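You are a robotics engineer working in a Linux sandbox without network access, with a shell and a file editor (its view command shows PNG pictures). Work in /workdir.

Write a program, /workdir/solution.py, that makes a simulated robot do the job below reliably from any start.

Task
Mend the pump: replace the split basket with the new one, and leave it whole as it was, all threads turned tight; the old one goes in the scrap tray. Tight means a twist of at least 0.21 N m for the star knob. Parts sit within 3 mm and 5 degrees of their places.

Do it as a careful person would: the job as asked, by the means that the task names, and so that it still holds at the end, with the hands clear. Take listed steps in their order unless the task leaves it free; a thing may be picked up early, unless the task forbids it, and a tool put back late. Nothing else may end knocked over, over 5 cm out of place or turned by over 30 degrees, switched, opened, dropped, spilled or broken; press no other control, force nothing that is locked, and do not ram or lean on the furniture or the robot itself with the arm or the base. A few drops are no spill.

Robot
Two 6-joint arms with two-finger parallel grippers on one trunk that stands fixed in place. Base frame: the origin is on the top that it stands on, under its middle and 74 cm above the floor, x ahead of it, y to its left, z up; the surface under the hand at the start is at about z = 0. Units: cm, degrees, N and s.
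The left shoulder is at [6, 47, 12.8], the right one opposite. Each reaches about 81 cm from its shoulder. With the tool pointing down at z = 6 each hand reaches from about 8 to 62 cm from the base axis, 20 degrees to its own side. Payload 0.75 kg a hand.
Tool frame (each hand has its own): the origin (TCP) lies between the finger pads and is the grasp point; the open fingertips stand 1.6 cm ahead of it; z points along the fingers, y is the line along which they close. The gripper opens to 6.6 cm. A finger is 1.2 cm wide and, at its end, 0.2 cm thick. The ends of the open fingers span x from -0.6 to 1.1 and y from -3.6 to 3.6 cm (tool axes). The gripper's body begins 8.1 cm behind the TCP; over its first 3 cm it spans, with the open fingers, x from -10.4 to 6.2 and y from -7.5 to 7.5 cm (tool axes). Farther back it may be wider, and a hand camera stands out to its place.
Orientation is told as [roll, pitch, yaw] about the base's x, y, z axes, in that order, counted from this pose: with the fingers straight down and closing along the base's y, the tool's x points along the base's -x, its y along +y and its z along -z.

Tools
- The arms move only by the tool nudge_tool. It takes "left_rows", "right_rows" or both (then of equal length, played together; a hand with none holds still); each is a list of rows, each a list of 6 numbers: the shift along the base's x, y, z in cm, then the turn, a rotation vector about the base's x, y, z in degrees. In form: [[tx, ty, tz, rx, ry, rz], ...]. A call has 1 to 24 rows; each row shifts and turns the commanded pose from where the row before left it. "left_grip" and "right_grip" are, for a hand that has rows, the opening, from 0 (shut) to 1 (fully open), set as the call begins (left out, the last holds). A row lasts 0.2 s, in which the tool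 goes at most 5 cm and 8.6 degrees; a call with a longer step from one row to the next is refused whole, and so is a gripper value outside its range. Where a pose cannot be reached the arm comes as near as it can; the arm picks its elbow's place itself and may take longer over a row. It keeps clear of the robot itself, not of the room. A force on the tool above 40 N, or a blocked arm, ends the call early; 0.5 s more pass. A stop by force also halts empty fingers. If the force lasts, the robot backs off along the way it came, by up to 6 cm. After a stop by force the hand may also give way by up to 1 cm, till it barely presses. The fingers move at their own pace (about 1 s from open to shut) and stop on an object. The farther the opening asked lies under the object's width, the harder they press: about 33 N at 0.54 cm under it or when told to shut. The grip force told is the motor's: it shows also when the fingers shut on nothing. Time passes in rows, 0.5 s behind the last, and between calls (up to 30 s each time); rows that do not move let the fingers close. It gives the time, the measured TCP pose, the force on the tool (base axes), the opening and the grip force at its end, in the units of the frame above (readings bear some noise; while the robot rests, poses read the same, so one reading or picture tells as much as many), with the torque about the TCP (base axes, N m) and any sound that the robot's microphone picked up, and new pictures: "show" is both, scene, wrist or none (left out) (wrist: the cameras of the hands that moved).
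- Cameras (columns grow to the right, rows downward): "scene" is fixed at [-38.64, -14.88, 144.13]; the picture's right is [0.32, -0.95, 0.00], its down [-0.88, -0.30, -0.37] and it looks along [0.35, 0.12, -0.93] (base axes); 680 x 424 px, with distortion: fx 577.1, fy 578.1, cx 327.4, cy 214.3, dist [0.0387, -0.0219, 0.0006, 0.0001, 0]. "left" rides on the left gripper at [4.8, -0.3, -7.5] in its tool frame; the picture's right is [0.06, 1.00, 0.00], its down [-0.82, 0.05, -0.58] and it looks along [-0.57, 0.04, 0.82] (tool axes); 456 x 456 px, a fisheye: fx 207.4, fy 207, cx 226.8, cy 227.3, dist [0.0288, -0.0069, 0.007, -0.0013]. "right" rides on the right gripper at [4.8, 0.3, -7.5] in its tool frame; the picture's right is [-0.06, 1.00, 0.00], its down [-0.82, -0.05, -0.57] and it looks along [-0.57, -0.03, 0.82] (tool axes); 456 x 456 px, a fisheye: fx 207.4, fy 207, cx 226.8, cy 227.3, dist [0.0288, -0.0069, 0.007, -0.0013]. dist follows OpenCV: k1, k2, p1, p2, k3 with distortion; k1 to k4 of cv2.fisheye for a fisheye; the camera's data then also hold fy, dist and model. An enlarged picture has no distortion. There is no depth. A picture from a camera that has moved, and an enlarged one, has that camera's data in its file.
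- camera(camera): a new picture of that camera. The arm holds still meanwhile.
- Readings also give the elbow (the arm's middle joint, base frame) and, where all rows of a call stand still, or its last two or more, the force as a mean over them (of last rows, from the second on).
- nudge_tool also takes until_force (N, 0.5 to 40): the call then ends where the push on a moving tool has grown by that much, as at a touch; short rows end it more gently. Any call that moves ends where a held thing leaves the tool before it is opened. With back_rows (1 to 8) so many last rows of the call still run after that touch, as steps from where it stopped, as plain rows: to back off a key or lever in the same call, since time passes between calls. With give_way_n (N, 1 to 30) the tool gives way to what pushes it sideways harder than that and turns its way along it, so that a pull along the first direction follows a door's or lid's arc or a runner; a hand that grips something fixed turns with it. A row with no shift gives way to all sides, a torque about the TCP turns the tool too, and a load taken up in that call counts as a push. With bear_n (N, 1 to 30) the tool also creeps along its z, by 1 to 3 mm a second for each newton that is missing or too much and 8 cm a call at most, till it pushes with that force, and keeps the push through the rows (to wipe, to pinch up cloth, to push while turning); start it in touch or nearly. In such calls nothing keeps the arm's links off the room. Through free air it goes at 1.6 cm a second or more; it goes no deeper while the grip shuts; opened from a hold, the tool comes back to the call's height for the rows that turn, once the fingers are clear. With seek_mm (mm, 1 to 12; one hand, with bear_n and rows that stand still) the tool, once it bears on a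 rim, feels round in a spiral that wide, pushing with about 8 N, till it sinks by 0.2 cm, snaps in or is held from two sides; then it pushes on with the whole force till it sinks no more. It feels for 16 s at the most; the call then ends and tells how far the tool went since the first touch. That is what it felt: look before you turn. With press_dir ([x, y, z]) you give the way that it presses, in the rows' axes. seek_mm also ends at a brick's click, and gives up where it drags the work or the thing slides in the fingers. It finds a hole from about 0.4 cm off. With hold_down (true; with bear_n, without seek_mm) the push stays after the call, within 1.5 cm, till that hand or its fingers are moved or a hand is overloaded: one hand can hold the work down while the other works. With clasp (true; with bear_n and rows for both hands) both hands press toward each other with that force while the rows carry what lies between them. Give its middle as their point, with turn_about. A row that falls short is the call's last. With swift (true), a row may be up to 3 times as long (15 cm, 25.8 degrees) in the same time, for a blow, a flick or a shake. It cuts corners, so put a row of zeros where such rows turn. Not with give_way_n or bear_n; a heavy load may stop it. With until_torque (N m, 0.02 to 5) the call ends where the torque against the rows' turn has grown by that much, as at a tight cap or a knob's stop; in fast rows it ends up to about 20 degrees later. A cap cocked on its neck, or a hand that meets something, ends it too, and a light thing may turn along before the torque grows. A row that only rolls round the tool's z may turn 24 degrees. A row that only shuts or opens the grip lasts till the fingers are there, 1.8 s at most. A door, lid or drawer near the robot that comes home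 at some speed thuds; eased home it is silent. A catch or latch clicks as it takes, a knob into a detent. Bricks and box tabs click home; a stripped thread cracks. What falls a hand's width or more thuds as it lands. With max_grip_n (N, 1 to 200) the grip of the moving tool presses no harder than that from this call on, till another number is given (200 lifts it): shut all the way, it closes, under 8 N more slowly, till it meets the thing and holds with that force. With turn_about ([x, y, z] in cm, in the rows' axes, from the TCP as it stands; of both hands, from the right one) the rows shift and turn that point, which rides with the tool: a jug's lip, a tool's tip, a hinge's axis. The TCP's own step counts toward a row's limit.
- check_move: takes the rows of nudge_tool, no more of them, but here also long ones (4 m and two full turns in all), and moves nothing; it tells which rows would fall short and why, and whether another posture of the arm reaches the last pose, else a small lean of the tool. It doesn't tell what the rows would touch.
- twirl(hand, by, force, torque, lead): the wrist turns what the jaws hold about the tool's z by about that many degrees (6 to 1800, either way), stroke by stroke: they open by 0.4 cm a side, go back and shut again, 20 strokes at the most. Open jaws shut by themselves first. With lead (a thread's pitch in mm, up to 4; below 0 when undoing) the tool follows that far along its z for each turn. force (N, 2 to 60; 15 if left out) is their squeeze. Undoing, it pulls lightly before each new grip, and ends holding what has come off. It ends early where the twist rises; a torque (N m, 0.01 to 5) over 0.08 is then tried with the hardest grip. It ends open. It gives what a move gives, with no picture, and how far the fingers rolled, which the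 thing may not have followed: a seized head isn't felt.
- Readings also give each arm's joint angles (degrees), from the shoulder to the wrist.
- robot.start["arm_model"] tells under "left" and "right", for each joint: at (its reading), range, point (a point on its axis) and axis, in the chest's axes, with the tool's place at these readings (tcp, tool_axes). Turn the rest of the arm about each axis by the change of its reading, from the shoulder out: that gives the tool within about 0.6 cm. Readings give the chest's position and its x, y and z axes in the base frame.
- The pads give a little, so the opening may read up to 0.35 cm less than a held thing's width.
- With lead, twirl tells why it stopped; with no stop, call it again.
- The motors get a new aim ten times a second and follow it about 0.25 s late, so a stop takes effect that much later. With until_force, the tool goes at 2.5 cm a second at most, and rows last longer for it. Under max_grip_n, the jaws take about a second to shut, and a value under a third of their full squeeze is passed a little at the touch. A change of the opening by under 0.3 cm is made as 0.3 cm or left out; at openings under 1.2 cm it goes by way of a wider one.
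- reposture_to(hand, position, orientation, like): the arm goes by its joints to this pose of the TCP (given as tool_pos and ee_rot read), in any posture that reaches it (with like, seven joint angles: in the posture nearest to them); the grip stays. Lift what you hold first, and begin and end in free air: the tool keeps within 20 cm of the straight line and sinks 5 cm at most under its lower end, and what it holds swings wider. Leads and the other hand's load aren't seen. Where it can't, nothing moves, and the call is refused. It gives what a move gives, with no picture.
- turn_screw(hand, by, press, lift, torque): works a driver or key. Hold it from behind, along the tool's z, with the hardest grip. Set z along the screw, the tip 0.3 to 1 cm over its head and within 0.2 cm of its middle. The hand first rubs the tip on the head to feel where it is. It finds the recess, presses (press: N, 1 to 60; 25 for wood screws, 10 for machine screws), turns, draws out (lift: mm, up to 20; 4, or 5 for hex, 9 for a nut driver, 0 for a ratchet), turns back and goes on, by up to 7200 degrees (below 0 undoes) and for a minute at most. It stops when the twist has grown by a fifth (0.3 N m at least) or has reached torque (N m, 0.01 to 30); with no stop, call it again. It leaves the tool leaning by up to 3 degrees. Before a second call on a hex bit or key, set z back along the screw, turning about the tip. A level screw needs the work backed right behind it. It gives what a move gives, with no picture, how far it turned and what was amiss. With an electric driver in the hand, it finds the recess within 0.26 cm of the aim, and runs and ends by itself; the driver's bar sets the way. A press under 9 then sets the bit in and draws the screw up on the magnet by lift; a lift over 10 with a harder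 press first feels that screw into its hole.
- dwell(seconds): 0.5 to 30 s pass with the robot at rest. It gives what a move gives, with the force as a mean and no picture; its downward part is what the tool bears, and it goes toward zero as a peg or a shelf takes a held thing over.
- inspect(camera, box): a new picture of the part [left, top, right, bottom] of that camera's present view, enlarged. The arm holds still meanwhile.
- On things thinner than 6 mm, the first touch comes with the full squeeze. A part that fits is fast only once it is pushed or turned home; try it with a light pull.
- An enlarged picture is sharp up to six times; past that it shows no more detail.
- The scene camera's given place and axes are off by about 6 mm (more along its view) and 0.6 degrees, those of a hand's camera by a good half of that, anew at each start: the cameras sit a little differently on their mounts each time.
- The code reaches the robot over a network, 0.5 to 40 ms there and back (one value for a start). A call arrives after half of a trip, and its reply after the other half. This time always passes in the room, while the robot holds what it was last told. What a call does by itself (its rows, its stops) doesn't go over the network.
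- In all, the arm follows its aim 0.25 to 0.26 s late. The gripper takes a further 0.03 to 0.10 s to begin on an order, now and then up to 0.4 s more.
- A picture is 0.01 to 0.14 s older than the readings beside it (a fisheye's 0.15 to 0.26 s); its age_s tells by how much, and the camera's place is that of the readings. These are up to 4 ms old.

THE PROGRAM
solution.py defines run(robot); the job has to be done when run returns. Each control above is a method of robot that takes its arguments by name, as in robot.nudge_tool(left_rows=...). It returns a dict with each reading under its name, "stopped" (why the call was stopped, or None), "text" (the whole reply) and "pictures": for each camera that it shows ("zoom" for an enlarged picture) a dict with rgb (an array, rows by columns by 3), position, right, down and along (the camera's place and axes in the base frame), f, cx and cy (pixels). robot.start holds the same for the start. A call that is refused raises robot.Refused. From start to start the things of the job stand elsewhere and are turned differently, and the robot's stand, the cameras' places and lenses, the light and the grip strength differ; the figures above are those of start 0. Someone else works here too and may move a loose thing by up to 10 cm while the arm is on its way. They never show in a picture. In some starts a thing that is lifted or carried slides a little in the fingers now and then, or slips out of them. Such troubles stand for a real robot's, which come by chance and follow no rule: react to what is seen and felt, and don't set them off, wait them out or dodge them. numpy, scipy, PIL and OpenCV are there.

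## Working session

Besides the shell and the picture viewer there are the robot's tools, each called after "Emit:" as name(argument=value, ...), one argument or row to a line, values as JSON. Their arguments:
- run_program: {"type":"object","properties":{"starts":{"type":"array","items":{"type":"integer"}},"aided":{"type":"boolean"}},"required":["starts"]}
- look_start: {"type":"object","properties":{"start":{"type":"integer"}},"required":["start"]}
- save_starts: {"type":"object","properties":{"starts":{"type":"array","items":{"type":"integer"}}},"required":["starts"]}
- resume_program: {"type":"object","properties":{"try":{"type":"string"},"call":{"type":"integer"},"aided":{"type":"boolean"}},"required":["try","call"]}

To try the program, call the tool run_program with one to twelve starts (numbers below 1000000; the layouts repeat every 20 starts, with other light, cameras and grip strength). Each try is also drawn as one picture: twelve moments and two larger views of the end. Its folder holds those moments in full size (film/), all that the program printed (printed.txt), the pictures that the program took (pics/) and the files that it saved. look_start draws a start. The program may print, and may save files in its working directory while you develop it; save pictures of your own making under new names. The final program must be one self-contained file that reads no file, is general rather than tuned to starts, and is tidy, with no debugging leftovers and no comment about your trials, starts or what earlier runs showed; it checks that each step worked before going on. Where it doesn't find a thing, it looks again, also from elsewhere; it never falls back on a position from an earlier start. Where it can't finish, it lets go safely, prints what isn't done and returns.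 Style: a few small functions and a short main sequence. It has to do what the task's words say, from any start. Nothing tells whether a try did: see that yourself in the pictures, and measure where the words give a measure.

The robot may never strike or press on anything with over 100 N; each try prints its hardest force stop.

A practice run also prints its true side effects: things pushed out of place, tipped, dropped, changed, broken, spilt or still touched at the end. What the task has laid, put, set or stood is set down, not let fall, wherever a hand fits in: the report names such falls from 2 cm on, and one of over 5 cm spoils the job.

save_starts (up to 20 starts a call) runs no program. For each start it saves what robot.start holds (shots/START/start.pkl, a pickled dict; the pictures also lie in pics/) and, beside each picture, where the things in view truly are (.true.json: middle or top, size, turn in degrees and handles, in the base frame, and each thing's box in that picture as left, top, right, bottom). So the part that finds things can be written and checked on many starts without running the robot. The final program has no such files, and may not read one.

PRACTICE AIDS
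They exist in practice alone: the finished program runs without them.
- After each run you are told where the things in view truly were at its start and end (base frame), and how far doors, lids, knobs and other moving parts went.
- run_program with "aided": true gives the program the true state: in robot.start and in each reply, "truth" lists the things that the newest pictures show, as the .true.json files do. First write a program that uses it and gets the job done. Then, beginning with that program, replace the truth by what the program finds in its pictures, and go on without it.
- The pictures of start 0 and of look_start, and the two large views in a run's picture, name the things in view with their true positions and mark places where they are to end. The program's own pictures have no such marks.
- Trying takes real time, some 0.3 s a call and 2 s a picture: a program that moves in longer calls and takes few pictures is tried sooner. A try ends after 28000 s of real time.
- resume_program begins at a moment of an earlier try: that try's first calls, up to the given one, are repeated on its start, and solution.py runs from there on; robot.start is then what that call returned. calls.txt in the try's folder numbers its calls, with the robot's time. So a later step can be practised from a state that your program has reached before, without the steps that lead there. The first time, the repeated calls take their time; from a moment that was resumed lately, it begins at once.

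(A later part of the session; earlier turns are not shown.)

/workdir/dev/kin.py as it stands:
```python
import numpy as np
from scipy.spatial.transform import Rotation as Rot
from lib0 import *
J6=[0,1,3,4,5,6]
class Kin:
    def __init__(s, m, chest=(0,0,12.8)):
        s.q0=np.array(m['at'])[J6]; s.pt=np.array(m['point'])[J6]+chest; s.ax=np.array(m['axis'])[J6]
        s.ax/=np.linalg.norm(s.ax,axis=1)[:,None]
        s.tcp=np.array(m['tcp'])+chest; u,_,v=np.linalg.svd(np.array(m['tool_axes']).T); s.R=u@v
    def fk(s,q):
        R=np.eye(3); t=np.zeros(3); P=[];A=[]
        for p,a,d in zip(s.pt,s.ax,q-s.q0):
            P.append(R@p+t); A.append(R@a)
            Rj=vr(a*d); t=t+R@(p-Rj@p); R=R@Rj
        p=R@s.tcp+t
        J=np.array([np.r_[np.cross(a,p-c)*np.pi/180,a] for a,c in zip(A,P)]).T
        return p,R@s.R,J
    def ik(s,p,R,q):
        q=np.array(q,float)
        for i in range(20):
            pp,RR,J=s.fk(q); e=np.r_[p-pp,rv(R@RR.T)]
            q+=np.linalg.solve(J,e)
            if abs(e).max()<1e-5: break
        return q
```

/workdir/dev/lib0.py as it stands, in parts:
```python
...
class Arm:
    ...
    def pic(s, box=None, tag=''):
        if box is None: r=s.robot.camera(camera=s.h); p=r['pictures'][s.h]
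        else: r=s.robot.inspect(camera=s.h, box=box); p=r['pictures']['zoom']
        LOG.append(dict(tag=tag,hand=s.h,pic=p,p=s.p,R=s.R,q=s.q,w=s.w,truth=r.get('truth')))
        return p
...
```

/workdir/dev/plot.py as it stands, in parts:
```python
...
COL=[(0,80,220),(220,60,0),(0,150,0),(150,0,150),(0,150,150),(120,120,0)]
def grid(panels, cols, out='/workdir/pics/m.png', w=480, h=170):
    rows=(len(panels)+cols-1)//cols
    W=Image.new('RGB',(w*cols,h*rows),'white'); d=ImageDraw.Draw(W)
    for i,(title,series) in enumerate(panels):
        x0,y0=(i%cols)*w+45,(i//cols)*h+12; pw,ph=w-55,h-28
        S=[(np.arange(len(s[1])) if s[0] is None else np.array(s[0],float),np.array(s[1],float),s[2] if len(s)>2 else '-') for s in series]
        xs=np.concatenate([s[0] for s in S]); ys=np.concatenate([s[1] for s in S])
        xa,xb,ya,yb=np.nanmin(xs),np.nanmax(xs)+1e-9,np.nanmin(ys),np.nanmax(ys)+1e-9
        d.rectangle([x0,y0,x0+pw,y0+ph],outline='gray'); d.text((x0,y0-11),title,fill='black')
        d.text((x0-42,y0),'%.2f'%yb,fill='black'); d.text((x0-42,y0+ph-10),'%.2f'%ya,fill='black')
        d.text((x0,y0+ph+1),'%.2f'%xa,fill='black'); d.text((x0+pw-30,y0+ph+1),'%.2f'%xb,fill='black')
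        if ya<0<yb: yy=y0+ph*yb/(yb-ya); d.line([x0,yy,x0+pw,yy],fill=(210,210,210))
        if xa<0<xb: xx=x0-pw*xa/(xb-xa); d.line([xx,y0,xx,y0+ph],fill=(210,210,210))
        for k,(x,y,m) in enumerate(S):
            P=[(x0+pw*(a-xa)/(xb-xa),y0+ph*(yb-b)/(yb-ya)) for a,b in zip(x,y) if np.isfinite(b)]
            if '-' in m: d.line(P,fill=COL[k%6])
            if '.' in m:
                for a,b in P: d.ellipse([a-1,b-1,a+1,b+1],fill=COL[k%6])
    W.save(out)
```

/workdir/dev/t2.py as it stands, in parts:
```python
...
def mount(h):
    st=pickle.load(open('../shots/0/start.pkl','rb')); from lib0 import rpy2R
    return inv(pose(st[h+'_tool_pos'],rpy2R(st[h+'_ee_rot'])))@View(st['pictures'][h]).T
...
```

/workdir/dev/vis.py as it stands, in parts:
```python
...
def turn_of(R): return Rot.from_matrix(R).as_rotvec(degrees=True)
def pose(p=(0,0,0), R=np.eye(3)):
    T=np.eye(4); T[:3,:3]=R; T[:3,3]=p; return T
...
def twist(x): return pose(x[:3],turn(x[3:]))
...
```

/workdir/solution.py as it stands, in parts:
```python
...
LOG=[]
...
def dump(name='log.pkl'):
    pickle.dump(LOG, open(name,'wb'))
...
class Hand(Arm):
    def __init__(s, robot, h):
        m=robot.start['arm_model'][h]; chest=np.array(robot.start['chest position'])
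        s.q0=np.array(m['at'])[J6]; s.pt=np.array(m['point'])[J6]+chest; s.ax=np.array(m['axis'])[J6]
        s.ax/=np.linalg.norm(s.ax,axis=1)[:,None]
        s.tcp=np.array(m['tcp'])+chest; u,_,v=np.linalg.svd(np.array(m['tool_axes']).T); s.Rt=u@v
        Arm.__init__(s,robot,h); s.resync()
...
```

```bash
cd /workdir/dev; cat > t3.py <<'EOF'
from t2 import *
from kin import Kin, J6
from scipy.optimize import least_squares
P,items=pickle.load(open('ba1.pkl','rb'))
for run,s in (('006_start11',11),('009_start14',14)):
    st=pickle.load(open(f'../shots/{s}/start.pkl','rb')); K=Kin(st['arm_model']['left']); M=mount('left')
    its=[i for i in items if i.get('run')==run and i['h']=='left']
    for a,b in zip(its[:-1],its[1:]):
        if 'zoom' in b['f'] and s==14: print('raw-zoom',gap(inv(a['T']),inv(b['T'])))
    its=[i for i in its if 'zoom' not in i['f']]
    Q=[];TC=[]
    for i in its:
        read=i['v'].T@inv(M); q=np.array([70,16,70,0,93,70+np.degrees(np.arctan2(-read[1,0],-read[0,0]))],float)
        Q.append(K.ik(read[:3,3],read[:3,:3],q)); TC.append(pose(i['c'])@inv(i['T']))
    def res(x,mode):
        out=[]
        for q,T in zip(Q,TC):
            p,R,_=K.fk(q+x[:6]); A=(twist(x[12:18]) if mode else np.eye(4))@pose(p,R)@M@twist(x[6:12])
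            out.append(np.r_[T[:3,3]-A[:3,3],turn_of(T[:3,:3]@A[:3,:3].T)/4])
        return np.r_[np.ravel(out),x[:6]*0.005,x[6:9]*0.1,x[9:12]*0.1,x[12:18]*0.02]
    for mode in (0,1):
        r=least_squares(res,np.zeros(18),args=(mode,)); print(run,'dq',r.x[:6],'mount',r.x[6:12],'base',r.x[12:])
        E=r.fun[:6*len(Q)].reshape(-1,6)*[1,1,1,4,4,4]; print(' rms',E.std(0))
        if mode==0:
            for q,e in zip(Q,E): print('  ',q.round(0),e)
EOF
python3 t3.py
```

```text
006_start11 dq [-1.28  0.01 -0.12  2.14  2.17  1.79] mount [ 0.25 -0.41  0.03 -0.3  -0.11 -0.11] base [0. 0. 0. 0. 0. 0.]
 rms [0.08 0.09 0.09 0.12 0.15 0.17]
   [ 70.  19.  55.  -0. 107.  70.] [-0.06  0.05  0.02 -0.05 -0.1  -0.09]
   [70. 16. 70. -0. 93. 70.] [-0.    0.06  0.04 -0.06  0.04 -0.05]
   [70. 16. 70. -0. 94. 24.] [0.19 0.09 0.11 0.03 0.   0.32]
   [ 70.  16.  70.  -0.  94. -20.] [-0.04 -0.05  0.05 -0.08 -0.06 -0.15]
   [ 70.  16.  70.  -0.  94. 115.] [ 0.05 -0.1  -0.09  0.06  0.38 -0.04]
   [ 70.  16.  70.   0.  93. 160.] [0.03 0.13 0.05 0.07 0.02 0.24]
   [ 73.  36.  35.   0. 110.  72.] [-0.05 -0.14 -0.2  -0.34 -0.12 -0.08]
   [ 77.  31.  43.   0. 106.  77.] [-0.11  0.02  0.03  0.    0.03 -0.13]
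006_start11 dq [-0.73  0.55  0.06  2.45  1.33  2.59] mount [ 0.25 -0.18 -0.27 -0.32 -0.1  -0.1 ] base [ 0.43  0.64  0.06  0.14 -0.21 -0.24]
 rms [0.07 0.09 0.08 0.13 0.14 0.15]
raw-zoom [ 0.01  0.05  0.02  0.12 -0.09  0.06]
raw-zoom [ 0.01  0.01  0.01  0.17 -0.11  0.02]
raw-zoom [-0.    0.02  0.    0.14 -0.07  0.  ]
raw-zoom [ 0.03  0.01  0.01  0.11 -0.12 -0.03]
raw-zoom [-0.   -0.01  0.02  0.05 -0.05 -0.05]
raw-zoom [ 0.27 -0.1  -0.06 -0.21 -0.83 -0.05]
raw-zoom [-0.02 -0.02 -0.01  0.02 -0.01  0.05]
raw-zoom [-0.04 -0.02 -0.08 -0.03  0.04  0.08]
raw-zoom [ 0.01 -0.01  0.03  0.01 -0.09 -0.01]
raw-zoom [ 0.28 -0.21 -0.25 -0.41 -0.53  0.34]
raw-zoom [ 0.01  0.01  0.01  0.14 -0.1  -0.02]
009_start14 dq [ 2.23  0.33 -0.01 -4.43 -1.6  -0.3 ] mount [-0.06 -0.04 -0.06 -0.44  0.21  0.15] base [0. 0. 0. 0. 0. 0.]
 rms [0.05 0.05 0.06 0.18 0.12 0.1 ]
   [68.  6. 80. -0. 94. 67.] [-0.1  -0.02 -0.02 -0.13  0.18  0.11]
   [67.  6. 88.  1. 86. 67.] [ 0.03 -0.04 -0.01 -0.08 -0.13  0.26]
   [ 71.  22.  51.   0. 107.  71.] [ 0.1  -0.04 -0.1   0.25 -0.03 -0.05]
   [61. 23. 59. -0. 98. 61.] [ 0.05  0.05  0.03  0.12  0.08 -0.02]
   [59.  1. 91. -0. 88. -1.] [-0.05 -0.07  0.08  0.09  0.01 -0.18]
   [ 49.   5.  90.   1.  86. -41.] [-0.01  0.09  0.04  0.18 -0.06  0.04]
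   [ 58.  22.  58.  -1. 100. 147.] [-0.02  0.05  0.04 -0.18 -0.05 -0.02]
   [ 68.   6.  80.   0.  94. 128.] [-0.08 -0.02 -0.11 -0.06 -0.32  0.01]
   [ 52.   0. 107.  22.  86. -32.] [-0.01 -0.07  0.02 -0.01 -0.12  0.  ]
   [ 39.  19.  91.  24. 103. -53.] [ 0.02  0.04 -0.03 -0.45  0.01  0.12]
   [68.  7. 80.  0. 94. 67.] [-0.04  0.03  0.04  0.02 -0.04  0.03]
009_start14 dq [ 1.54  0.83 -0.09 -4.22 -1.56 -1.  ] mount [-0.01  0.01 -0.09 -0.24  0.16  0.12] base [-0.2  -0.26  0.09 -0.29 -0.56  0.04]
 rms [0.03 0.03 0.04 0.11 0.1  0.1 ]
```

```bash
cd /workdir/dev; cat > core.py <<'EOF'
import cv2
import numpy as np
from numpy.linalg import inv, norm
from scipy.spatial import ConvexHull
from scipy.spatial.transform import Rotation

# ---------------------------------------------------------------- poses (cm, degrees)

DOWN = np.diag([-1.0, 1.0, -1.0])  # tool axes with the fingers straight down
STILL = [0.0] * 6


def turn(vector):
    return Rotation.from_rotvec(vector, degrees=True).as_matrix()


def turn_of(matrix):
    return Rotation.from_matrix(matrix).as_rotvec(degrees=True)


def pose(place=(0, 0, 0), axes=np.eye(3)):
    T = np.eye(4)
    T[:3, :3], T[:3, 3] = axes, place
    return T


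def level(x, y, z=0.0, yaw=0.0):
    return pose((x, y, z), turn([0, 0, yaw]))


def twist(six):
    return pose(six[:3], turn(six[3:]))


def gap(A, B):
    """Shift and turn from A to B in A's own axes."""
    D = inv(A) @ B
    return np.r_[D[:3, 3], turn_of(D[:3, :3])]


def step(A, B):
    """Shift and turn from A to B in the base's axes."""
    return np.r_[B[:3, 3] - A[:3, 3], turn_of(B[:3, :3] @ A[:3, :3].T)]


def moved(T, six):
    return pose(T[:3, 3] + six[:3], turn(six[3:]) @ T[:3, :3])


def raised(T, height):
    return level(0, 0, height) @ T


def apply(T, points):
    return np.asarray(points) @ T[:3, :3].T + T[:3, 3]


def yaw_of(T):
    return np.degrees(np.arctan2(-T[0, 1], T[1, 1]))


def slopes(f, n, h=1e-3):
    """Jacobian at zero of a function of n numbers."""
    f0 = f(np.zeros(n))
    return np.array([(f(e) - f0) / h for e in np.eye(n) * h]).T


# ---------------------------------------------------------------- shapes

TABLE, DARK, GREY, WHITE, RED, BLUE, HIDDEN = range(7)


def contrast(outer, inner):
    """Colour weights whose sum rises from a patch of one shade to one of another."""
    for shade, weights in ((RED, (1, -0.5, -0.5)), (BLUE, (-1, 0, 1))):
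        if shade in (outer, inner):
            return np.array(weights) * (int(outer == shade) - int(inner == shade))
    if HIDDEN in (outer, inner):
        return np.zeros(3)
    light = {DARK: 0, TABLE: 1, GREY: 1, WHITE: 2}
    return np.ones(3) * np.sign(light[outer] - light[inner]) / 3


CONTRAST = np.array([[contrast(a, b) for b in range(7)] for a in range(7)])


class Solid:
    """A convex piece of a thing; only sharp ones have their outline matched."""

    def __init__(self, shade, points, sharp=True):
        self.shade, self.pts, self.sharp = shade, np.array(points, float), sharp
        hull = ConvexHull(self.pts)
        self.facets = hull.equations
        self.planes = np.unique(hull.equations.round(6), axis=0)
        f, k = np.divmod(np.arange(3 * len(self.facets)), 3)
        self.sides = np.c_[f, hull.neighbors[f, k]]
        self.ends = np.c_[hull.simplices[f, (k + 1) % 3], hull.simplices[f, (k + 2) % 3]]

    def outline(self, eye, spacing):
        front = self.facets[:, :3] @ eye + self.facets[:, 3] > 0
        e = self.ends[front[self.sides[:, 0]] & ~front[self.sides[:, 1]]]
        n = np.ceil(norm(self.pts[e[:, 0]] - self.pts[e[:, 1]], axis=1) / spacing).astype(int)
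        t = np.concatenate([(np.arange(m) + 0.5) / m for m in n] + [[]])
        return np.repeat(e, n, axis=0), t

    def hit(self, eye, rays):
        slope = rays @ self.planes[:, :3].T + 1e-12
        t = -(self.planes[:, :3] @ eye + self.planes[:, 3]) / slope
        enter, leave = np.where(slope < 0, t, 0).max(1), np.where(slope > 0, t, np.inf).min(1)
        return np.where(enter < leave, enter, np.inf)


def box(shade, xs, ys, zs, sharp=True):
    return Solid(shade, [(x, y, z) for x in xs for y in ys for z in zs], sharp)


def drum(shade, radii, heights, at=(0, 0), axis="z", n=32, phase=0, sharp=True):
    a = np.arange(n) * 2 * np.pi / n + np.radians(phase)
    points = np.concatenate([np.c_[at[0] + r * np.cos(a), at[1] + r * np.sin(a), np.full(n, h)]
                             for r, h in zip(np.broadcast_to(radii, len(heights)), heights)])
    return Solid(shade, points if axis == "z" else points[:, [2, 0, 1]], sharp)


# ---------------------------------------------------------------- pictures

class View:
    def __init__(self, picture):
        self.pic = picture
        self.rgb = cv2.GaussianBlur(picture["rgb"].astype(np.float32) / 255, (0, 0), 0.7)
        axes = np.array([picture["right"], picture["down"], picture["along"]]).T
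        self.T = pose(picture["position"], turn(turn_of(axes)))
        self.f = np.array([picture["f"], picture.get("fy", picture["f"])])
        self.c = np.array([picture["cx"], picture["cy"]])
        self.fisheye = picture.get("model") == "fisheye"
        self.k = np.array(picture.get("dist", np.zeros(5)))

    def project(self, points):
        """Pixels of points given in the camera's axes."""
        x, y, z = np.moveaxis(points, -1, 0)
        if self.fisheye:
            r = np.hypot(x, y) + 1e-9
            t = np.arctan2(r, z)
            g = t * np.polyval([*self.k[::-1], 1], t * t) / r
        else:
            g = 1 / np.maximum(z, 1e-3)
            g = g * np.polyval([self.k[1], self.k[0], 1], np.minimum((x * x + y * y) * g * g, 2))
        return np.stack([x * g, y * g], -1) * self.f + self.c

    def inside(self, uv):
        ok = ((uv > 2) & (uv < np.array(self.rgb.shape[1::-1]) - 3)).all(-1)
        return ok & (norm(uv - self.c, axis=-1) < 1.08 * self.f[0]) if self.fisheye else ok

    def sample(self, uv):
        uv = uv.astype(np.float32)
        return cv2.remap(self.rgb, uv[..., 0], uv[..., 1], cv2.INTER_LINEAR, borderMode=cv2.BORDER_REPLICATE)


def cast(things, rays):
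    """Distance and shade of what rays from the camera meet first; things are (solids, pose)."""
    far, shade = np.full(len(rays), 1e6), np.full(len(rays), TABLE)
    for solids, T in things:
        eye, local = inv(T)[:3, 3], rays @ T[:3, :3]
        for solid in solids:
            t = solid.hit(eye, local)
            shade[t < far] = solid.shade
            far = np.minimum(far, t)
    return far, shade


def edges(view, solids, T, others, spacing):
    """Visible outline points of a thing: their places on it, pixels, normals and contrasts."""
    rows = []
    for i, solid in enumerate(solids):
        if solid.sharp and solid.shade != HIDDEN:
            e, t = solid.outline(inv(T)[:3, 3], spacing)
            a, b = solid.pts[e[:, 0]], solid.pts[e[:, 1]]
            X = a + (b - a) * t[:, None]
            rows.append(np.c_[X, b - a, X - solid.pts.mean(0), np.full(len(t), i), e, t, np.full(len(t), solid.shade)])
    X, along, out, own = np.split(np.concatenate(rows), [3, 6, 9], axis=1)
    P = apply(T, X)
    side = np.cross(P, along @ T[:3, :3].T)
    side *= (np.sign((side * (out @ T[:3, :3].T)).sum(1)) * norm(P, axis=1) / norm(side, axis=1) / view.f[0])[:, None]
    far, shade = cast([(solids, T), *others], np.concatenate([P + side * px for px in (-0.05, -2, 0.3, 2.5)]))
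    far, shade = far.reshape(4, -1), shade.reshape(4, -1)
    weights, uv = CONTRAST[shade[2], shade[0]], view.project(P)
    normal = view.project(P + side) - uv
    ok = ((shade[0] == own[:, 4]) & (shade[0] == shade[1]) & (shade[2] == shade[3]) & (far[0] > 0.93)
          & (far[2] > 0.99) & weights.any(1) & view.inside(uv) & (P[:, 2] > 0.5))
    return X[ok], uv[ok], normal[ok] / norm(normal[ok], axis=1)[:, None], weights[ok], own[ok]


def search(view, uv, normal, weights, reach):
    """Where along each normal the expected contrast lies, and how strong it is."""
    s = np.arange(-reach - 1, reach + 1.01, 0.5)
    value = (view.sample(uv[:, None] + normal[:, None] * s[:, None]) * weights[:, None]).sum(2)
    rise = value[:, 2:] - value[:, :-2]
    before, here, after, s = rise[:, :-2], rise[:, 1:-1], rise[:, 2:], s[2:-2]
    score = np.sqrt(np.maximum(here, 0)) * np.exp(-0.5 * (s / reach) ** 2) * (here >= before) * (here > after)
    k = np.arange(len(uv)), score.argmax(1)
    a, b, c = before[k], here[k], after[k]
    return s[k[1]] + 0.25 * (a - c) / np.minimum(a - 2 * b + c, -1e-9) * (score[k] > 0), b * (score[k] > 0)


def fit(view, solids, guess, spread, others=(), reaches=(8, 5, 3, 2), spacing=0.35, start=None, info=None):
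    """Pose of a thing in the camera's axes by its outlines; also its covariance and the share that matched."""
    prior = inv(spread if np.ndim(spread) == 2 else np.diag(np.square(spread, dtype=float)))
    T = guess if start is None else start
    for reach in reaches:
        X, uv, normal, weights, own = edges(view, solids, T, others, spacing)
        if len(X) < 10:
            return guess, inv(prior), 0.0
        shift, strength = search(view, uv, normal, weights, reach)
        target, clear = uv + normal * shift[:, None], np.clip((strength - 0.008) / 0.03, 0, 1)
        for k in range(1, 7):
            def miss(e):
                return ((view.project(apply(T @ twist(e), X)) - target) * normal).sum(1)
            r, J = miss(np.zeros(6)), slopes(miss, 6)
            w = 0.25 * clear / (1 + (r / max(0.7, reach * 0.6 ** k)) ** 2) ** 2
            cov = inv(J.T @ (J * w[:, None]) + prior)
            T = T @ twist(-cov @ (J.T @ (w * r) + prior @ gap(guess, T)))
    good = (clear > 0.3) & (abs(r) < 1)
    if info is not None: info.update(X=X, n=normal, tgt=target, w=clear, I=own, r=r, good=good, uv=view.project(apply(T, X)))
    return T, cov, good.mean()
EOF
cat > hand.py <<'EOF'


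# ---------------------------------------------------------------- arms

JOINTS = [0, 1, 3, 4, 5, 6]
PLAY = np.array([0.27, 0.65, 0.6, 0.2, 0.15, 0.3])     # how far each joint trails its aim
SMALL = np.array([0.03, 0.04, 0.05, 0.08, 0.06, 0.15])  # joint moves not worth making
OPEN = 6.6


class Hand:
    """An arm with its camera. error holds the joints' offsets, the base's shift and the camera's seat."""

    def __init__(self, robot, side):
        self.robot, self.side = robot, side
        model, chest = robot.start["arm_model"][side], np.array(robot.start["chest position"])
        self.q0, self.limits = np.array(model["at"])[JOINTS], np.array(model["range"])[JOINTS]
        self.points, self.axes = np.array(model["point"])[JOINTS] + chest, np.array(model["axis"])[JOINTS]
        self.axes /= norm(self.axes, axis=1)[:, None]
        self.T0 = pose(model["tcp"] + chest, turn(turn_of(np.array(model["tool_axes"]).T)))
        self.error = np.zeros(14)
        self.cov = np.diag(np.square([2, 1, 1, 3, 3, 3, 1, 1, 0.3, 0.3, 0.3, 0.35, 0.35, 0.35]))
        self.slack = np.zeros(6)
        self.read(robot.start)
        self.seat = inv(self.told) @ View(robot.start["pictures"][side]).T

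    def forward(self, q):
        T, axes, points = np.eye(4), [], []
        for point, axis, angle in zip(self.points, self.axes, q - self.q0):
            points.append(apply(T, point))
            axes.append(T[:3, :3] @ axis)
            R = turn(axis * angle)
            T = T @ pose(point - R @ point, R)
        T = T @ self.T0
        return T, np.c_[np.radians(np.cross(axes, T[:3, 3] - points)), axes].T

    def inverse(self, T, q):
        for _ in range(40):
            now, J = self.forward(q)
            e = step(now, T)
            if abs(e).max() < 1e-3:
                break
            dq = np.linalg.solve(J.T @ J + 1e-5 * np.eye(6), J.T @ e)
            q = q + dq * min(1, 20 / abs(dq).max())
        return q

    def read(self, reply):
        side = self.side
        axes = Rotation.from_euler("xyz", reply[side + "_ee_rot"], degrees=True).as_matrix() @ DOWN
        self.told = pose(reply[side + "_tool_pos"], axes)
        self.q = self.inverse(self.told, np.array(reply[side + "_joint angles"])[JOINTS])
        self.width, self.reply = reply[side + "_width"], reply
        return reply

    def tool(self, change=0.0):
        e = self.error + change
        return level(e[6], e[7]) @ self.forward(self.q + e[:6])[0]

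    def mount(self, change=0.0):
        return self.seat @ twist((self.error + change)[8:])

    def camera(self, change=0.0):
        return self.tool(change) @ self.mount(change)

    def joints_for(self, T):
        return self.inverse(level(*-self.error[6:8]) @ T, self.q + self.error[:6]) - self.error[:6]

    def nudge(self, rows, opening=None, **options):
        options[self.side + "_rows"] = [[float(v) for v in row] for row in rows]
        if opening is not None:
            options[self.side + "_grip"] = float(np.clip(opening / OPEN, 0, 1))
        return self.read(self.robot.nudge_tool(**options))

    def move(self, T, stride=3.0, **options):
        """Go straight to T, first taking up the play of the joints that turn round."""
        start, goal = self.q, self.joints_for(T)
        way = np.where(abs(goal - start) > SMALL, np.sign(goal - start), self.slack)
        extra = 0.8 * (way - self.slack) * PLAY
        first = step(self.forward(start)[0], self.forward(start + extra)[0])
        rest = step(self.forward(start + extra)[0], self.forward(goal + extra)[0])
        n = int(max(norm(rest[:3]) / stride, norm(rest[3:]) / 6)) + 1
        rows = [first + rest / n] + [rest / n] * (n - 1)
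        for k in range(0, n, 24):
            if self.nudge(rows[k:k + 24], **options)["stopped"]:
                self.slack = np.zeros(6)
                return False
        left = np.clip(self.slack + (goal + extra - self.q) / PLAY, -1, 1)
        self.slack = np.where(abs(self.q - start) > 1.5 * PLAY, way, left)
        return True

    def settle(self, T, within=0.08, tries=6, **options):
        for _ in range(tries):
            if not self.move(T, **options):
                return False
            e = step(self.tool(), T)
            if norm(e[:2]) < within and abs(e[2]) < 2 * within and norm(e[3:]) < 8 * within:
                break
        return True

    def picture(self):
        return View(self.nudge([STILL], show="wrist")["pictures"][self.side])

    def sight(self, view, solids, seen_as, others=(), **options):
        """Correct error by a thing whose pose in the camera's axes is seen_as(change of error)."""
        guess = seen_as(0.0)
        J = slopes(lambda e: gap(guess, seen_as(e)), 14)
        spread = J @ self.cov @ J.T + 1e-6 * np.eye(6)
        T, cov, share = fit(view, solids, guess, spread, others, **options)
        if share > 0.45:
            gain = self.cov @ J.T @ inv(spread)
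            self.error = self.error + gain @ gap(guess, T)
            self.cov = self.cov - gain @ (spread - cov) @ gain.T
        return share
EOF
cat > shapes.py <<'EOF'


PUMP = [box(DARK, (-4.95, 26.95), (-5.95, 5.95), (0, 1.1)), drum(DARK, 5.2, (1, 12)), drum(DARK, 5.8, (11.2, 12.5)),
        box(DARK, (-1.05, 1.05), (-7.95, 7.95), (10.5, 12.5)),
        drum(DARK, 1.9, (-8.8, -4), (0, 7.45), "x"), drum(GREY, 2.41, (-8.55, -7.2), (0, 7.45), "x", 12),
        drum(DARK, (4.4, 5.66, 5.66), (6.9, 8.2, 13.4), (0, 6.8), "x"), drum(DARK, 5, (4, 25), (0, 6.8), "x", sharp=False),
        drum(DARK, (5.3, 5.3, 4.35), (23.5, 28.65, 29.7), (0, 6.8), "x"),
        box(DARK, (16.5, 23.8), (-3, 3), (10, 13.95), False), box(WHITE, (17.38, 23.04), (-2.42, 2.42), (13.95, 13.96)),
        drum(DARK, 1.9, (11, 14.55), (10.53, 0)), drum(GREY, 2.41, (12.95, 14.38), (10.53, 0), n=12)]
LID = [drum(HIDDEN, 5.7, (0.7, 1.5)), drum(HIDDEN, 4.4, (1.5, 3.6)), box(HIDDEN, (-2.6, 2.6), (-0.65, 0.65), (3.6, 5.2)),
       *[box(BLUE, (-1.09, 1.09), (5.6 * s, 8 * s), (0.7, 1.47)) for s in (1, -1)]]
KNOB = [drum(RED, 0.81, (0, 2.32), n=16), drum(RED, (1.45, 1.45, 1.25), (2.32, 3.4, 3.6), n=12),
        *[drum(RED, (0.59, 0.59, 0.39), (2.32, 3.4, 3.6), turn([0, 0, a])[:2, 0] * 1.08, n=10, phase=a) for a in range(0, 360, 60)]]


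def shifted(solids, T):
    return [Solid(s.shade, apply(T, s.pts), s.sharp) for s in solids]


def fingers(width, m=0.15):
    return [Solid(HIDDEN, [(x, s * (width / 2 + y), z) for x0, x1, y1, z in ((-0.6, 0.6, 0.3, 1.6 + m), (-1.2, 1.6, 3.6, -4), (-1.2, 1.6, 3.6, -8))
                           for x in (x0 - m, x1 + m) for y in (-m, y1 + m)]) for s in (1, -1)]
EOF
cat > spy.py <<'EOF'


import pickle, traceback
np.set_printoptions(precision=2, suppress=True, linewidth=200)
CALLS=[]; LOG=[]
class Spy:
    def __init__(s, robot):
        s._r=robot; s.start=robot.start; s.Refused=robot.Refused; s.truth=robot.start.get('truth')
        CALLS.append(('start',{}, {k:v for k,v in robot.start.items() if k!='pictures'}))
    def __getattr__(s, n):
        f=getattr(s._r,n)
        def g(**kw):
            r=f(**kw); CALLS.append((n,kw,{k:v for k,v in r.items() if k!='pictures'})); s.truth=r.get('truth'); return r
        return g
def things(truth, name): return [t for t in truth if t['name']==name]
def keep(tag, hand, view, **kw):
    LOG.append(dict(tag=tag, side=hand.side, pic=view.pic, q=hand.q, w=hand.width, error=hand.error, seat=hand.seat, tool=hand.tool(), cam=hand.camera(), truth=hand.robot.truth, call=len(CALLS)-1, **kw))
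def brief(r):
    return ' | '.join(l for l in r['text'].split('\n') if not any(l.startswith(a) for a in ('left_','right_','chest','left joints','right joints')))
def tr(robot,*names):
    return [(t['centre'],t['yaw'],t['tilt']) for t in robot.truth if t['name'] in names]
def run(robot):
    try: main(Spy(robot))
    except Exception: traceback.print_exc()
    finally: pickle.dump(CALLS, open('calls.pkl','wb')); pickle.dump(LOG, open('log.pkl','wb'))
EOF
cat > e5.py <<'EOF'
def main(robot):
    c=things(robot.truth,'strainer lid')[0]['centre']; W=level(c[0],c[1])
    S=PUMP+shifted(LID,level(0,0,11.8))+shifted(KNOB,level(0,6.8,13.3))+shifted(KNOB,level(0,-6.8,13.3))
    H={s:Hand(robot,s) for s in ('left','right')}
    def look(h,reaches=(8,5,3,2),tag='pump'):
        v=h.picture(); h.cov[:6,:6]+=np.eye(6)*0.1**2; T0=h.tool()
        q=h.sight(v,S,lambda e:inv(h.camera(e))@W,[(fingers(h.width),inv(h.mount()))],reaches=reaches); keep(tag,h,v,W=W)
        print(h.side[0],'%.2f'%q,step(T0,h.tool()))
    for side,sg in (('right',-1),('left',1)):
        h=H[side]; h.read(CALLS[-1][2] if 'time_s' in CALLS[-1][2] else h.reply)
        h.move(W@pose((0,sg*6.8,24),DOWN)); look(h,(20,20,14,10,6,3,2))
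        for a in (-80,-40,80,40,0):
            h.settle(W@level(0,sg*6.8,23,a)@pose(axes=DOWN),0.15); look(h)
        print(h.error)
        h.settle(level(8,sg*24,22,180*0+sg*-60)@pose(axes=turn([0,25,0])@DOWN),0.5)
        for w in (6.6,5,3,1.5,0):
            h.nudge([STILL],opening=w); v=h.picture(); keep('fing',h,v)
            v=View(robot.inspect(camera=side,box=[130,150,326,346])['pictures']['zoom']); keep('fingz',h,v)
        h.nudge([STILL],opening=6.6)
        h.move(pose((20,sg*35,30),DOWN))
EOF
cat core.py hand.py shapes.py spy.py e5.py > ../solution.py
```

```text
(no output)
```

Emit:
run_program(
  starts=[3,18],
  aided=true,
)

```text
start 3: the program ran to its end; ended at 88 s after 79 calls; force stops 0; side effects: none; picture: runs/011_start3/film.png
truly, at the start (base frame, cm): new basket middle [27.9, 27.8, 4.0], turned 133.0 degrees; strainer lid middle [26.0, 4.0, 14.4], turned -90.0 degrees; star knob middle [26.0, 10.8, 15.1], turned -90.0 degrees; star knob middle [26.0, -2.8, 15.1], turned -90.0 degrees; poolpump scrap top [33.8, -20.9, 0.4], turned -72.0 degrees; pool pump middle [36.4, 4.0, 7.3], turned -90.0 degrees; scrap tray middle [33.8, -20.9, 1.4], turned -72.0 degrees; pool pump leaflet middle [55.1, 38.1, 13.3], turned -93.0 degrees
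truly, at the end (base frame, cm): new basket middle [27.9, 27.8, 4.0], turned 133.0 degrees; strainer lid middle [26.0, 4.0, 14.4], turned -90.0 degrees; star knob middle [26.0, 10.8, 15.1], turned -90.0 degrees; star knob middle [26.0, -2.8, 15.1], turned -90.0 degrees; poolpump scrap top [33.8, -20.9, 0.4], turned -72.0 degrees; scrap tray middle [33.8, -20.9, 1.4], turned -72.0 degrees; pool pump leaflet middle [55.1, 38.1, 13.3], turned -93.0 degrees; pool pump middle [36.4, 4.0, 7.3], turned -90.0 degrees
r 0.95 [-0.11  0.5  -0.32 -1.58 -2.01  2.18]
r 0.66 [ 0.34 -0.51  0.07 -0.21 -0.22 -0.06]
r 0.96 [ 0.02  0.01 -0.03 -0.02  0.05 -0.01]
r 0.92 [-0.01 -0.08  0.05 -0.08  0.   -0.03]
r 0.93 [-0.01  0.03  0.01  0.03 -0.05  0.06]
r 0.94 [ 0.01  0.01 -0.04  0.02  0.02 -0.02]
[ 0.83  0.29  0.08 -2.86  0.39 -1.96  0.04  0.15  0.57 -0.29 -0.19  0.2   0.2   0.03]
l 0.96 [ 0.01 -0.27  0.22 -2.23  1.17  0.66]
l 0.95 [-0.38 -0.19  0.01 -0.26 -0.07 -0.03]
l 0.97 [ 0.04  0.02  0.02  0.03 -0.07  0.02]
l 0.96 [ 0.    0.04  0.03 -0.07 -0.06 -0.04]
l 0.97 [-0.01 -0.02 -0.01 -0.02 -0.02 -0.04]
l 0.97 [0.01 0.03 0.   0.04 0.02 0.07]
[-0.43 -0.23 -0.15  2.07 -1.33  0.36 -0.2   0.21  0.1   0.33  0.26  0.1   0.2   0.11]

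start 18: the program ran to its end; ended at 84 s after 76 calls; force stops 0; side effects: none; picture: runs/011_start18/film.png
truly, at the start (base frame, cm): new basket middle [25.2, 18.1, 4.0], turned -110.0 degrees; strainer lid middle [21.0, -1.0, 14.4], turned -90.0 degrees; star knob middle [21.0, 5.8, 15.1], turned -90.0 degrees; star knob middle [21.0, -7.8, 15.1], turned -90.0 degrees; poolpump scrap top [15.7, -21.8, 0.4], turned -58.0 degrees; pool pump middle [31.4, -1.0, 7.3], turned -90.0 degrees; scrap tray middle [15.7, -21.8, 1.4], turned -58.0 degrees; pool pump leaflet middle [51.4, 31.0, 13.3], turned -89.0 degrees
truly, at the end (base frame, cm): new basket middle [25.2, 18.1, 4.0], turned -110.0 degrees; strainer lid middle [21.0, -1.0, 14.4], turned -90.0 degrees; star knob middle [21.0, 5.8, 15.1], turned -90.0 degrees; star knob middle [21.0, -7.8, 15.1], turned -90.0 degrees; poolpump scrap top [15.7, -21.8, 0.4], turned -58.0 degrees; scrap tray middle [15.7, -21.8, 1.4], turned -58.0 degrees; pool pump leaflet middle [51.4, 31.0, 13.3], turned -89.0 degrees; pool pump middle [31.4, -1.0, 7.3], turned -90.0 degrees
r 0.94 [-0.65 -0.07  0.15  1.67  2.64  0.43]
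r 0.88 [ 0.19  0.05 -0.01 -0.02  0.14 -0.01]
r 0.97 [ 0.02 -0.01  0.01  0.03 -0.01 -0.02]
r 0.91 [-0.04 -0.02  0.05 -0.03 -0.01 -0.04]
r 0.93 [-0.    0.    0.01  0.01 -0.05  0.04]
r 0.94 [ 0.    0.01 -0.02  0.01  0.02  0.02]
[-0.42 -0.19 -0.05  3.15 -0.32 -0.52  0.22 -0.41 -0.06 -0.15 -0.09 -0.01  0.   -0.  ]
l 0.95 [ 0.18  1.11  0.44 -0.69  4.32 -3.03]
l 0.88 [-0.26 -0.16 -0.01  0.27  0.39  0.02]
l 0.98 [ 0.04  0.05 -0.01  0.1  -0.02  0.04]
l 0.96 [ 0.    0.05 -0.03  0.07  0.13 -0.05]
l 0.96 [ 0.02  0.02  0.01 -0.01 -0.02  0.01]
l 0.94 [ 0.03  0.01  0.04 -0.05 -0.03  0.08]
[-1.41 -0.49 -0.03  4.57  2.04 -3.68  0.75  0.53  0.19  0.3   0.15 -0.31 -0.17 -0.08]
```

```bash
cd /workdir/dev; cat > dv.py <<'EOF'
import pickle, sys, time, glob, json
from PIL import Image
for f in ('core.py','hand.py','shapes.py'): exec(open('/workdir/dev/'+f).read())
np.set_printoptions(precision=2, suppress=True, linewidth=200)
def log(run): return pickle.load(open(glob.glob(f'/workdir/runs/{run}*/log.pkl')[0],'rb'))
def calls(run): return pickle.load(open(glob.glob(f'/workdir/runs/{run}*/calls.pkl')[0],'rb'))
def sheet(ims,cols,scale=1,out='/workdir/pics/m.png',labels=None):
    ims=[cv2.resize(np.ascontiguousarray(i),None,fx=scale,fy=scale,interpolation=cv2.INTER_AREA if scale<1 else cv2.INTER_CUBIC) for i in ims]
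    h=max(i.shape[0] for i in ims); w=max(i.shape[1] for i in ims); W=np.zeros((h*((len(ims)+cols-1)//cols),w*cols,3),np.uint8)
    for k,i in enumerate(ims):
        if labels: cv2.putText(i,str(labels[k]),(3,14),0,0.5,(255,255,0),1)
        W[k//cols*h:k//cols*h+i.shape[0],k%cols*w:k%cols*w+i.shape[1]]=i
    Image.fromarray(W).save(out)
def draw(view,info,scale=1,im=None):
    if im is None: im=cv2.resize(view.pic['rgb'],None,fx=scale,fy=scale,interpolation=cv2.INTER_CUBIC)
    for u,g in zip(info.get('uv',[]),info.get('good',[])):
        cv2.circle(im,tuple(np.round(((u+.5)*scale-.5)*16).astype(int)),14,(0,255,0) if g else (255,0,255),-1,cv2.LINE_AA,4)
    return im
def things(truth, name): return [t for t in truth if t['name']==name]
EOF
cat > t4.py <<'EOF'
from dv import *
L=[e for e in log('011_start18') if e['tag'].startswith('fing')]
print([e['w'] for e in L])
g=lambda im:(255*(im/255.)**0.6).astype(np.uint8)
sheet([g(L[k]['pic']['rgb']) for k in (0,4,8,1,5,9)],3,1.4)
EOF
python3 t4.py
```

```text
[6.6, 6.6, 5.0, 5.0, 2.99, 2.99, 1.5, 1.5, 0.0, 0.0, 6.6, 6.6, 5.0, 5.0, 2.99, 2.99, 1.5, 1.5, 0.0, 0.0]
```

View /workdir/pics/m.png

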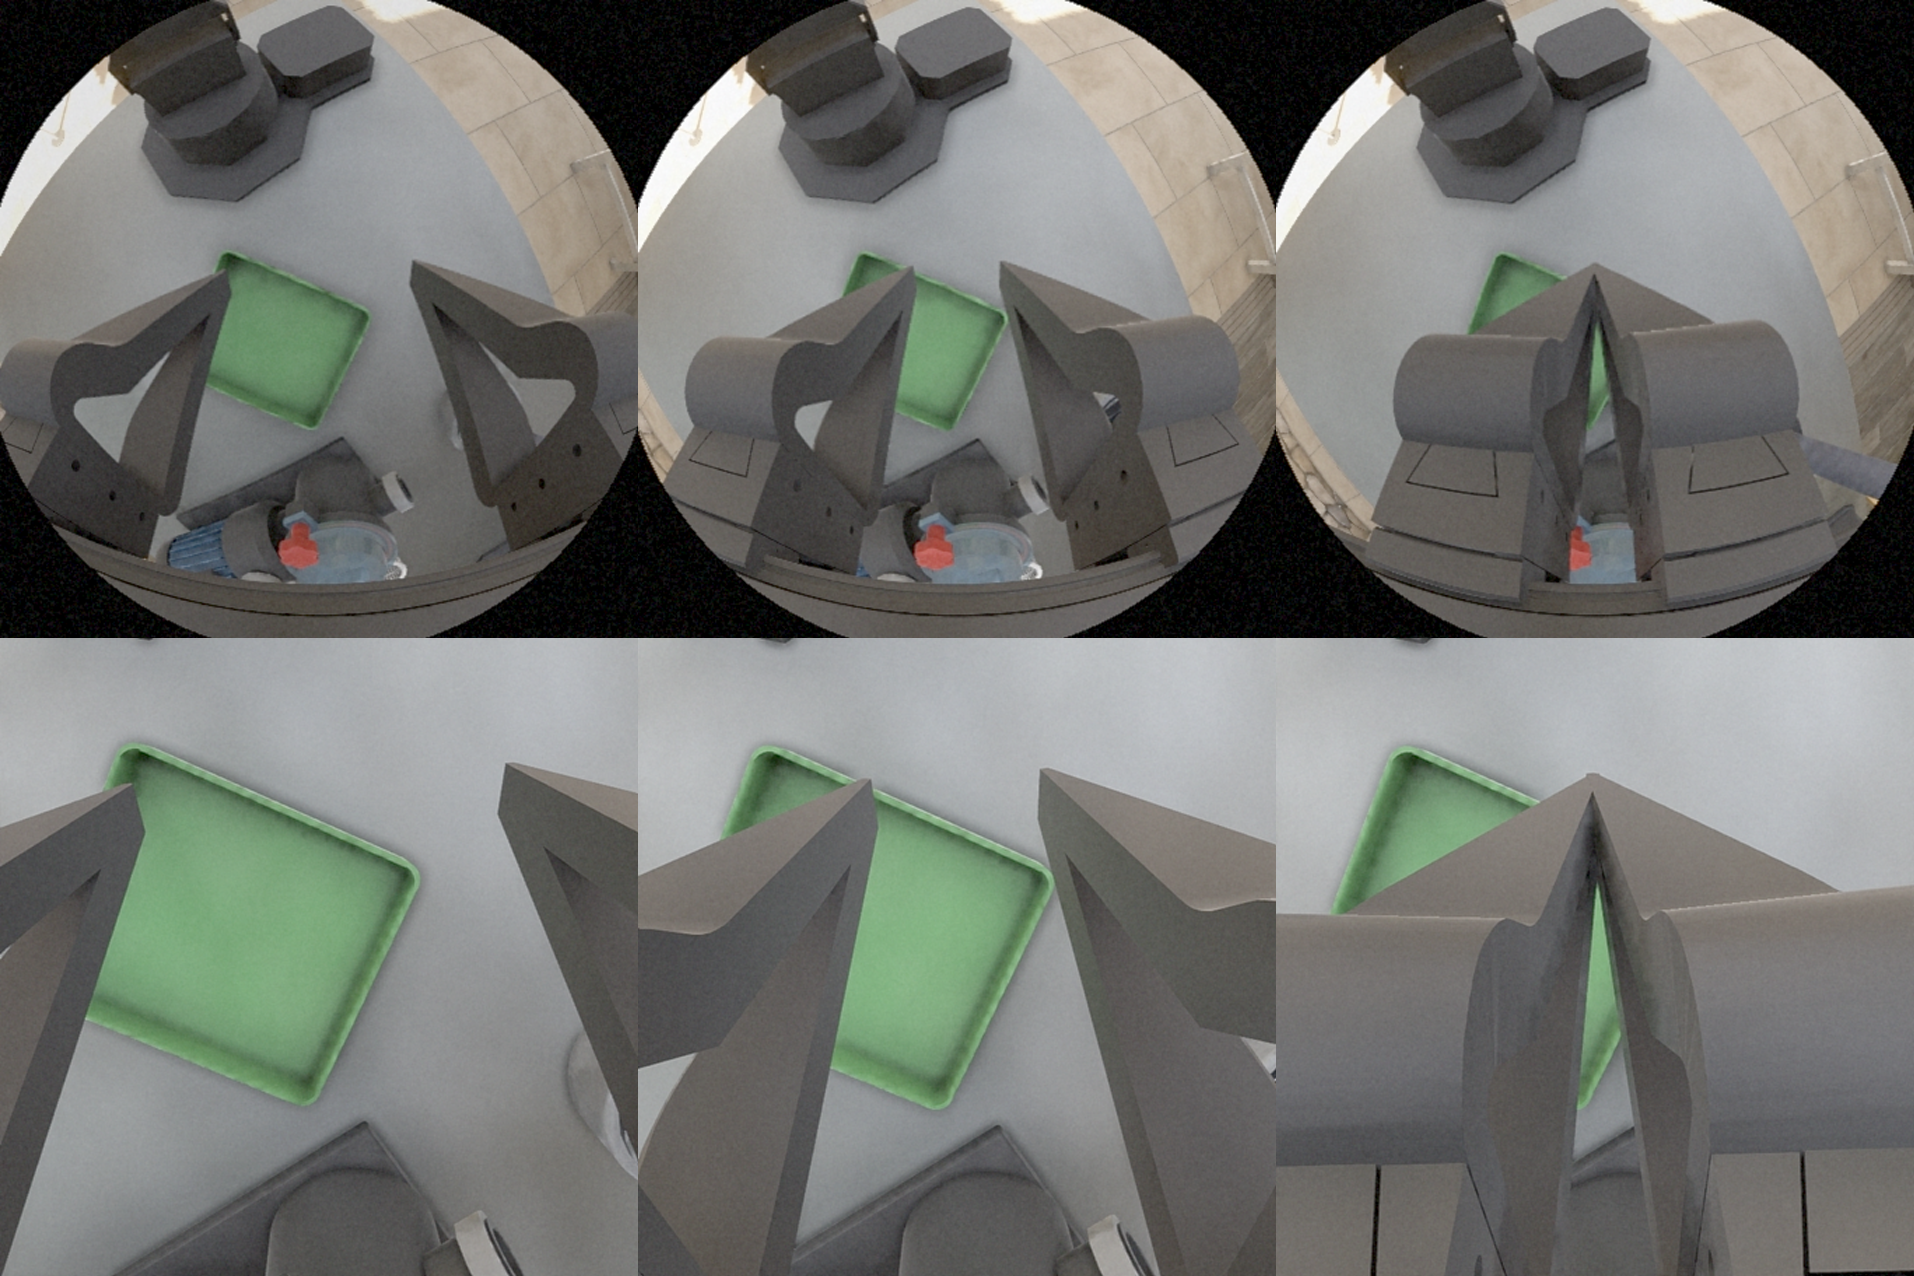

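```bash
cd /workdir/dev; cat >> dv.py <<'EOF'
def bundle(items,PAR,build,fixed=(),rounds=4,reaches=(4,3),sig=0.3,spacing=0.25,base=()):
    """items: dict(v,T,others,kind,sigma[,T0]); build(par,item)->solids"""
    PAR=dict(PAR); P0=dict(PAR); names=[n for n in PAR if n not in fixed]
    for rd in range(rounds):
        H=np.zeros((len(names),)*2); b=np.zeros(len(names)); qs=[]; cache={}
        for it in items:
            key=it.get('kind')
            if key not in cache:
                cache[key]=(build(PAR,it),[[so.pts for so in build({**PAR,n:PAR[n]+1e-3},it)] for n in names])
            S,dS=cache[key]; v=it['v']; info={}; sg=np.array(it.get('sigma',(2,2,2,5,5,5)),float); T0=it.get('T0',it['T'])
            T,_,q=fit(v,S,T0,sg,it['others'],reaches=reaches,spacing=spacing,start=it['T'],info=info)
            if q==0: continue
            it['T']=T; qs.append(q); it['q']=q; it['info']=info
            I=info['I']; si,a,c=I[:,:3].T.astype(int); t=I[:,3:4]; n=info['n']
            st=np.cumsum([0]+[len(so.pts) for so in S])
            def pts(Ps): V=np.concatenate(Ps); return V[st[si]+a]*(1-t)+V[st[si]+c]*t
            f=lambda T,X:((v.project(apply(T,X))-info['tgt'])*n).sum(1)
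            X=pts([so.pts for so in S]); r=f(T,X)
            Jp=np.array([(f(T@twist(e),X)-r)/1e-3 for e in np.eye(6)*1e-3]).T
            Jm=np.array([(f(T,pts(d))-r)/1e-3 for d in dS]).T
            cc=reaches[-1] if rd<rounds-2 else 1.2
            w=info['w']/(1+(r/cc)**2)**2
            A=Jp.T@(Jp*w[:,None])+np.diag(4/sg**2); B=Jp.T@(Jm*w[:,None])
            H+=Jm.T@(Jm*w[:,None])-B.T@np.linalg.solve(A,B); b+=Jm.T@(w*r)-B.T@np.linalg.solve(A,Jp.T@(w*r)+4*gap(T0,T)/sg**2)
        x=np.array([PAR[n]-P0[n] for n in names]); H+=np.eye(len(names))*4/sig**2
        dx=-np.linalg.solve(H,b+x*4/sig**2)
        for n,d in zip(names,dx): PAR[n]=round(float(PAR[n]+d),3)
        print('r%d q %.3f step %.2f;'%(rd,np.mean(qs),abs(dx).max()),end=' ',flush=True)
    sd=np.sqrt(np.diag(inv(H)))
    print('\n'+' '.join('%s=%.2f(%.0f)'%(n,PAR[n],s*1000) for n,s in zip(names,sd)))
    return PAR
EOF
cat > t5.py <<'EOF'
from dv import *
items=[]
for run in ('011_start18','011_start3'):
    for e in log(run):
        if e['tag'].startswith('fing'):
            T=inv(e['seat']@twist(e['error'][8:]))
            items.append(dict(v=View(e['pic']),T=T,T0=T,others=[],kind=e['w'],sigma=(.04,.04,.3,.2,.2,.2),e=e,run=run))
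PAR=dict(x0=-0.55,x1=0.55,t=0.1,y0=0.0,bx0=-1.2,bx1=1.2,by0=0.2,by1=1.8,by0f=0.2,tz=1.6)
def build(p,it):
    g=type('o',(),p); w=it['kind']/2; out=[]
    for s in (1,-1):
        out.append(Solid(DARK,[(x,s*(w+y),g.tz) for x in (g.x0,g.x1) for y in (g.y0,g.t)]+[(g.bx0,s*(w+g.by0),-3),(g.bx1,s*(w+g.by0),-3),(g.bx0,s*(w+g.by1),-3),(g.bx1,s*(w+g.by1),-3)]))
        out.append(Solid(HIDDEN,[(x,s*(w+y),z) for z,xs,ys in ((-1.9,(-1.2,1.4),(0,1.8)),(-2.5,(-1.3,2.1),(0,2.3)),(-8,(-2.3,2.3),(0,3.6))) for x in xs for y in ys]))
    return out
P=bundle(items,PAR,build,fixed=('tz','by0f'),rounds=3,reaches=(25,16,10),sig=1,spacing=0.1)
P=bundle(items,P,build,fixed=('tz','by0f'),rounds=6,reaches=(6,3),sig=1,spacing=0.1)
for it in items[::3]: print(it['run'],it['e']['side'],it['kind'],gap(it['T0'],it['T']),'%.2f'%it['q'])
sheet([draw(items[k]['v'],items[k]['info']) for k in (0,4,8,1,5,9,20,30)],4,1)
EOF
python3 t5.py
```

```text
r0 q 0.267 step 0.63; r1 q 0.670 step 0.42; r2 q 0.891 step 0.22; 
x0=-0.14(9) x1=0.87(8) t=0.09(13) y0=-0.00(3) bx0=-1.75(34) bx1=1.81(19) by0=0.43(13) by1=2.01(42)
r0 q 0.959 step 0.07; r1 q 0.958 step 0.01; r2 q 0.958 step 0.01; r3 q 0.958 step 0.00; r4 q 0.958 step 0.02; r5 q 0.958 step 0.01; 
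x0=-0.14(9) x1=0.86(7) t=0.14(8) y0=-0.01(3) bx0=-1.75(33) bx1=1.79(16) by0=0.44(13) by1=2.13(33)
011_start18 right 6.6 [-0.02  0.    0.09 -0.05  0.    0.07] 0.93
011_start18 right 5.0 [-0.04  0.03  0.12 -0.11  0.01  0.08] 0.87
011_start18 right 1.5 [-0.    0.    0.07 -0.01 -0.    0.  ] 0.82
011_start18 right 0.0 [-0.01  0.03 -0.09 -0.01 -0.02  0.  ] 0.85
011_start18 left 5.0 [ 0.05 -0.01 -0.07 -0.01  0.01  0.04] 1.00
011_start18 left 2.99 [ 0.04  0.01 -0.07 -0.04  0.01  0.08] 1.00
011_start18 left 0.0 [-0.   -0.01 -0.03 -0.    0.01  0.  ] 1.00
011_start3 right 6.6 [-0.05  0.   -0.06 -0.07  0.02  0.03] 1.00
011_start3 right 3.0 [-0.02 -0.01 -0.1   0.01  0.   -0.01] 1.00
011_start3 right 1.5 [-0.02  0.01 -0.13 -0.01 -0.02 -0.01] 1.00
011_start3 left 6.6 [ 0.04 -0.   -0.01 -0.03 -0.    0.08] 1.00
011_start3 left 5.01 [ 0.02  0.02  0.03 -0.07 -0.    0.15] 1.00
011_start3 left 1.5 [ 0.02  0.    0.08 -0.01 -0.    0.02] 1.00
011_start3 left 0.0 [-0.    0.01 -0.03 -0.   -0.03 -0.  ] 0.95
```

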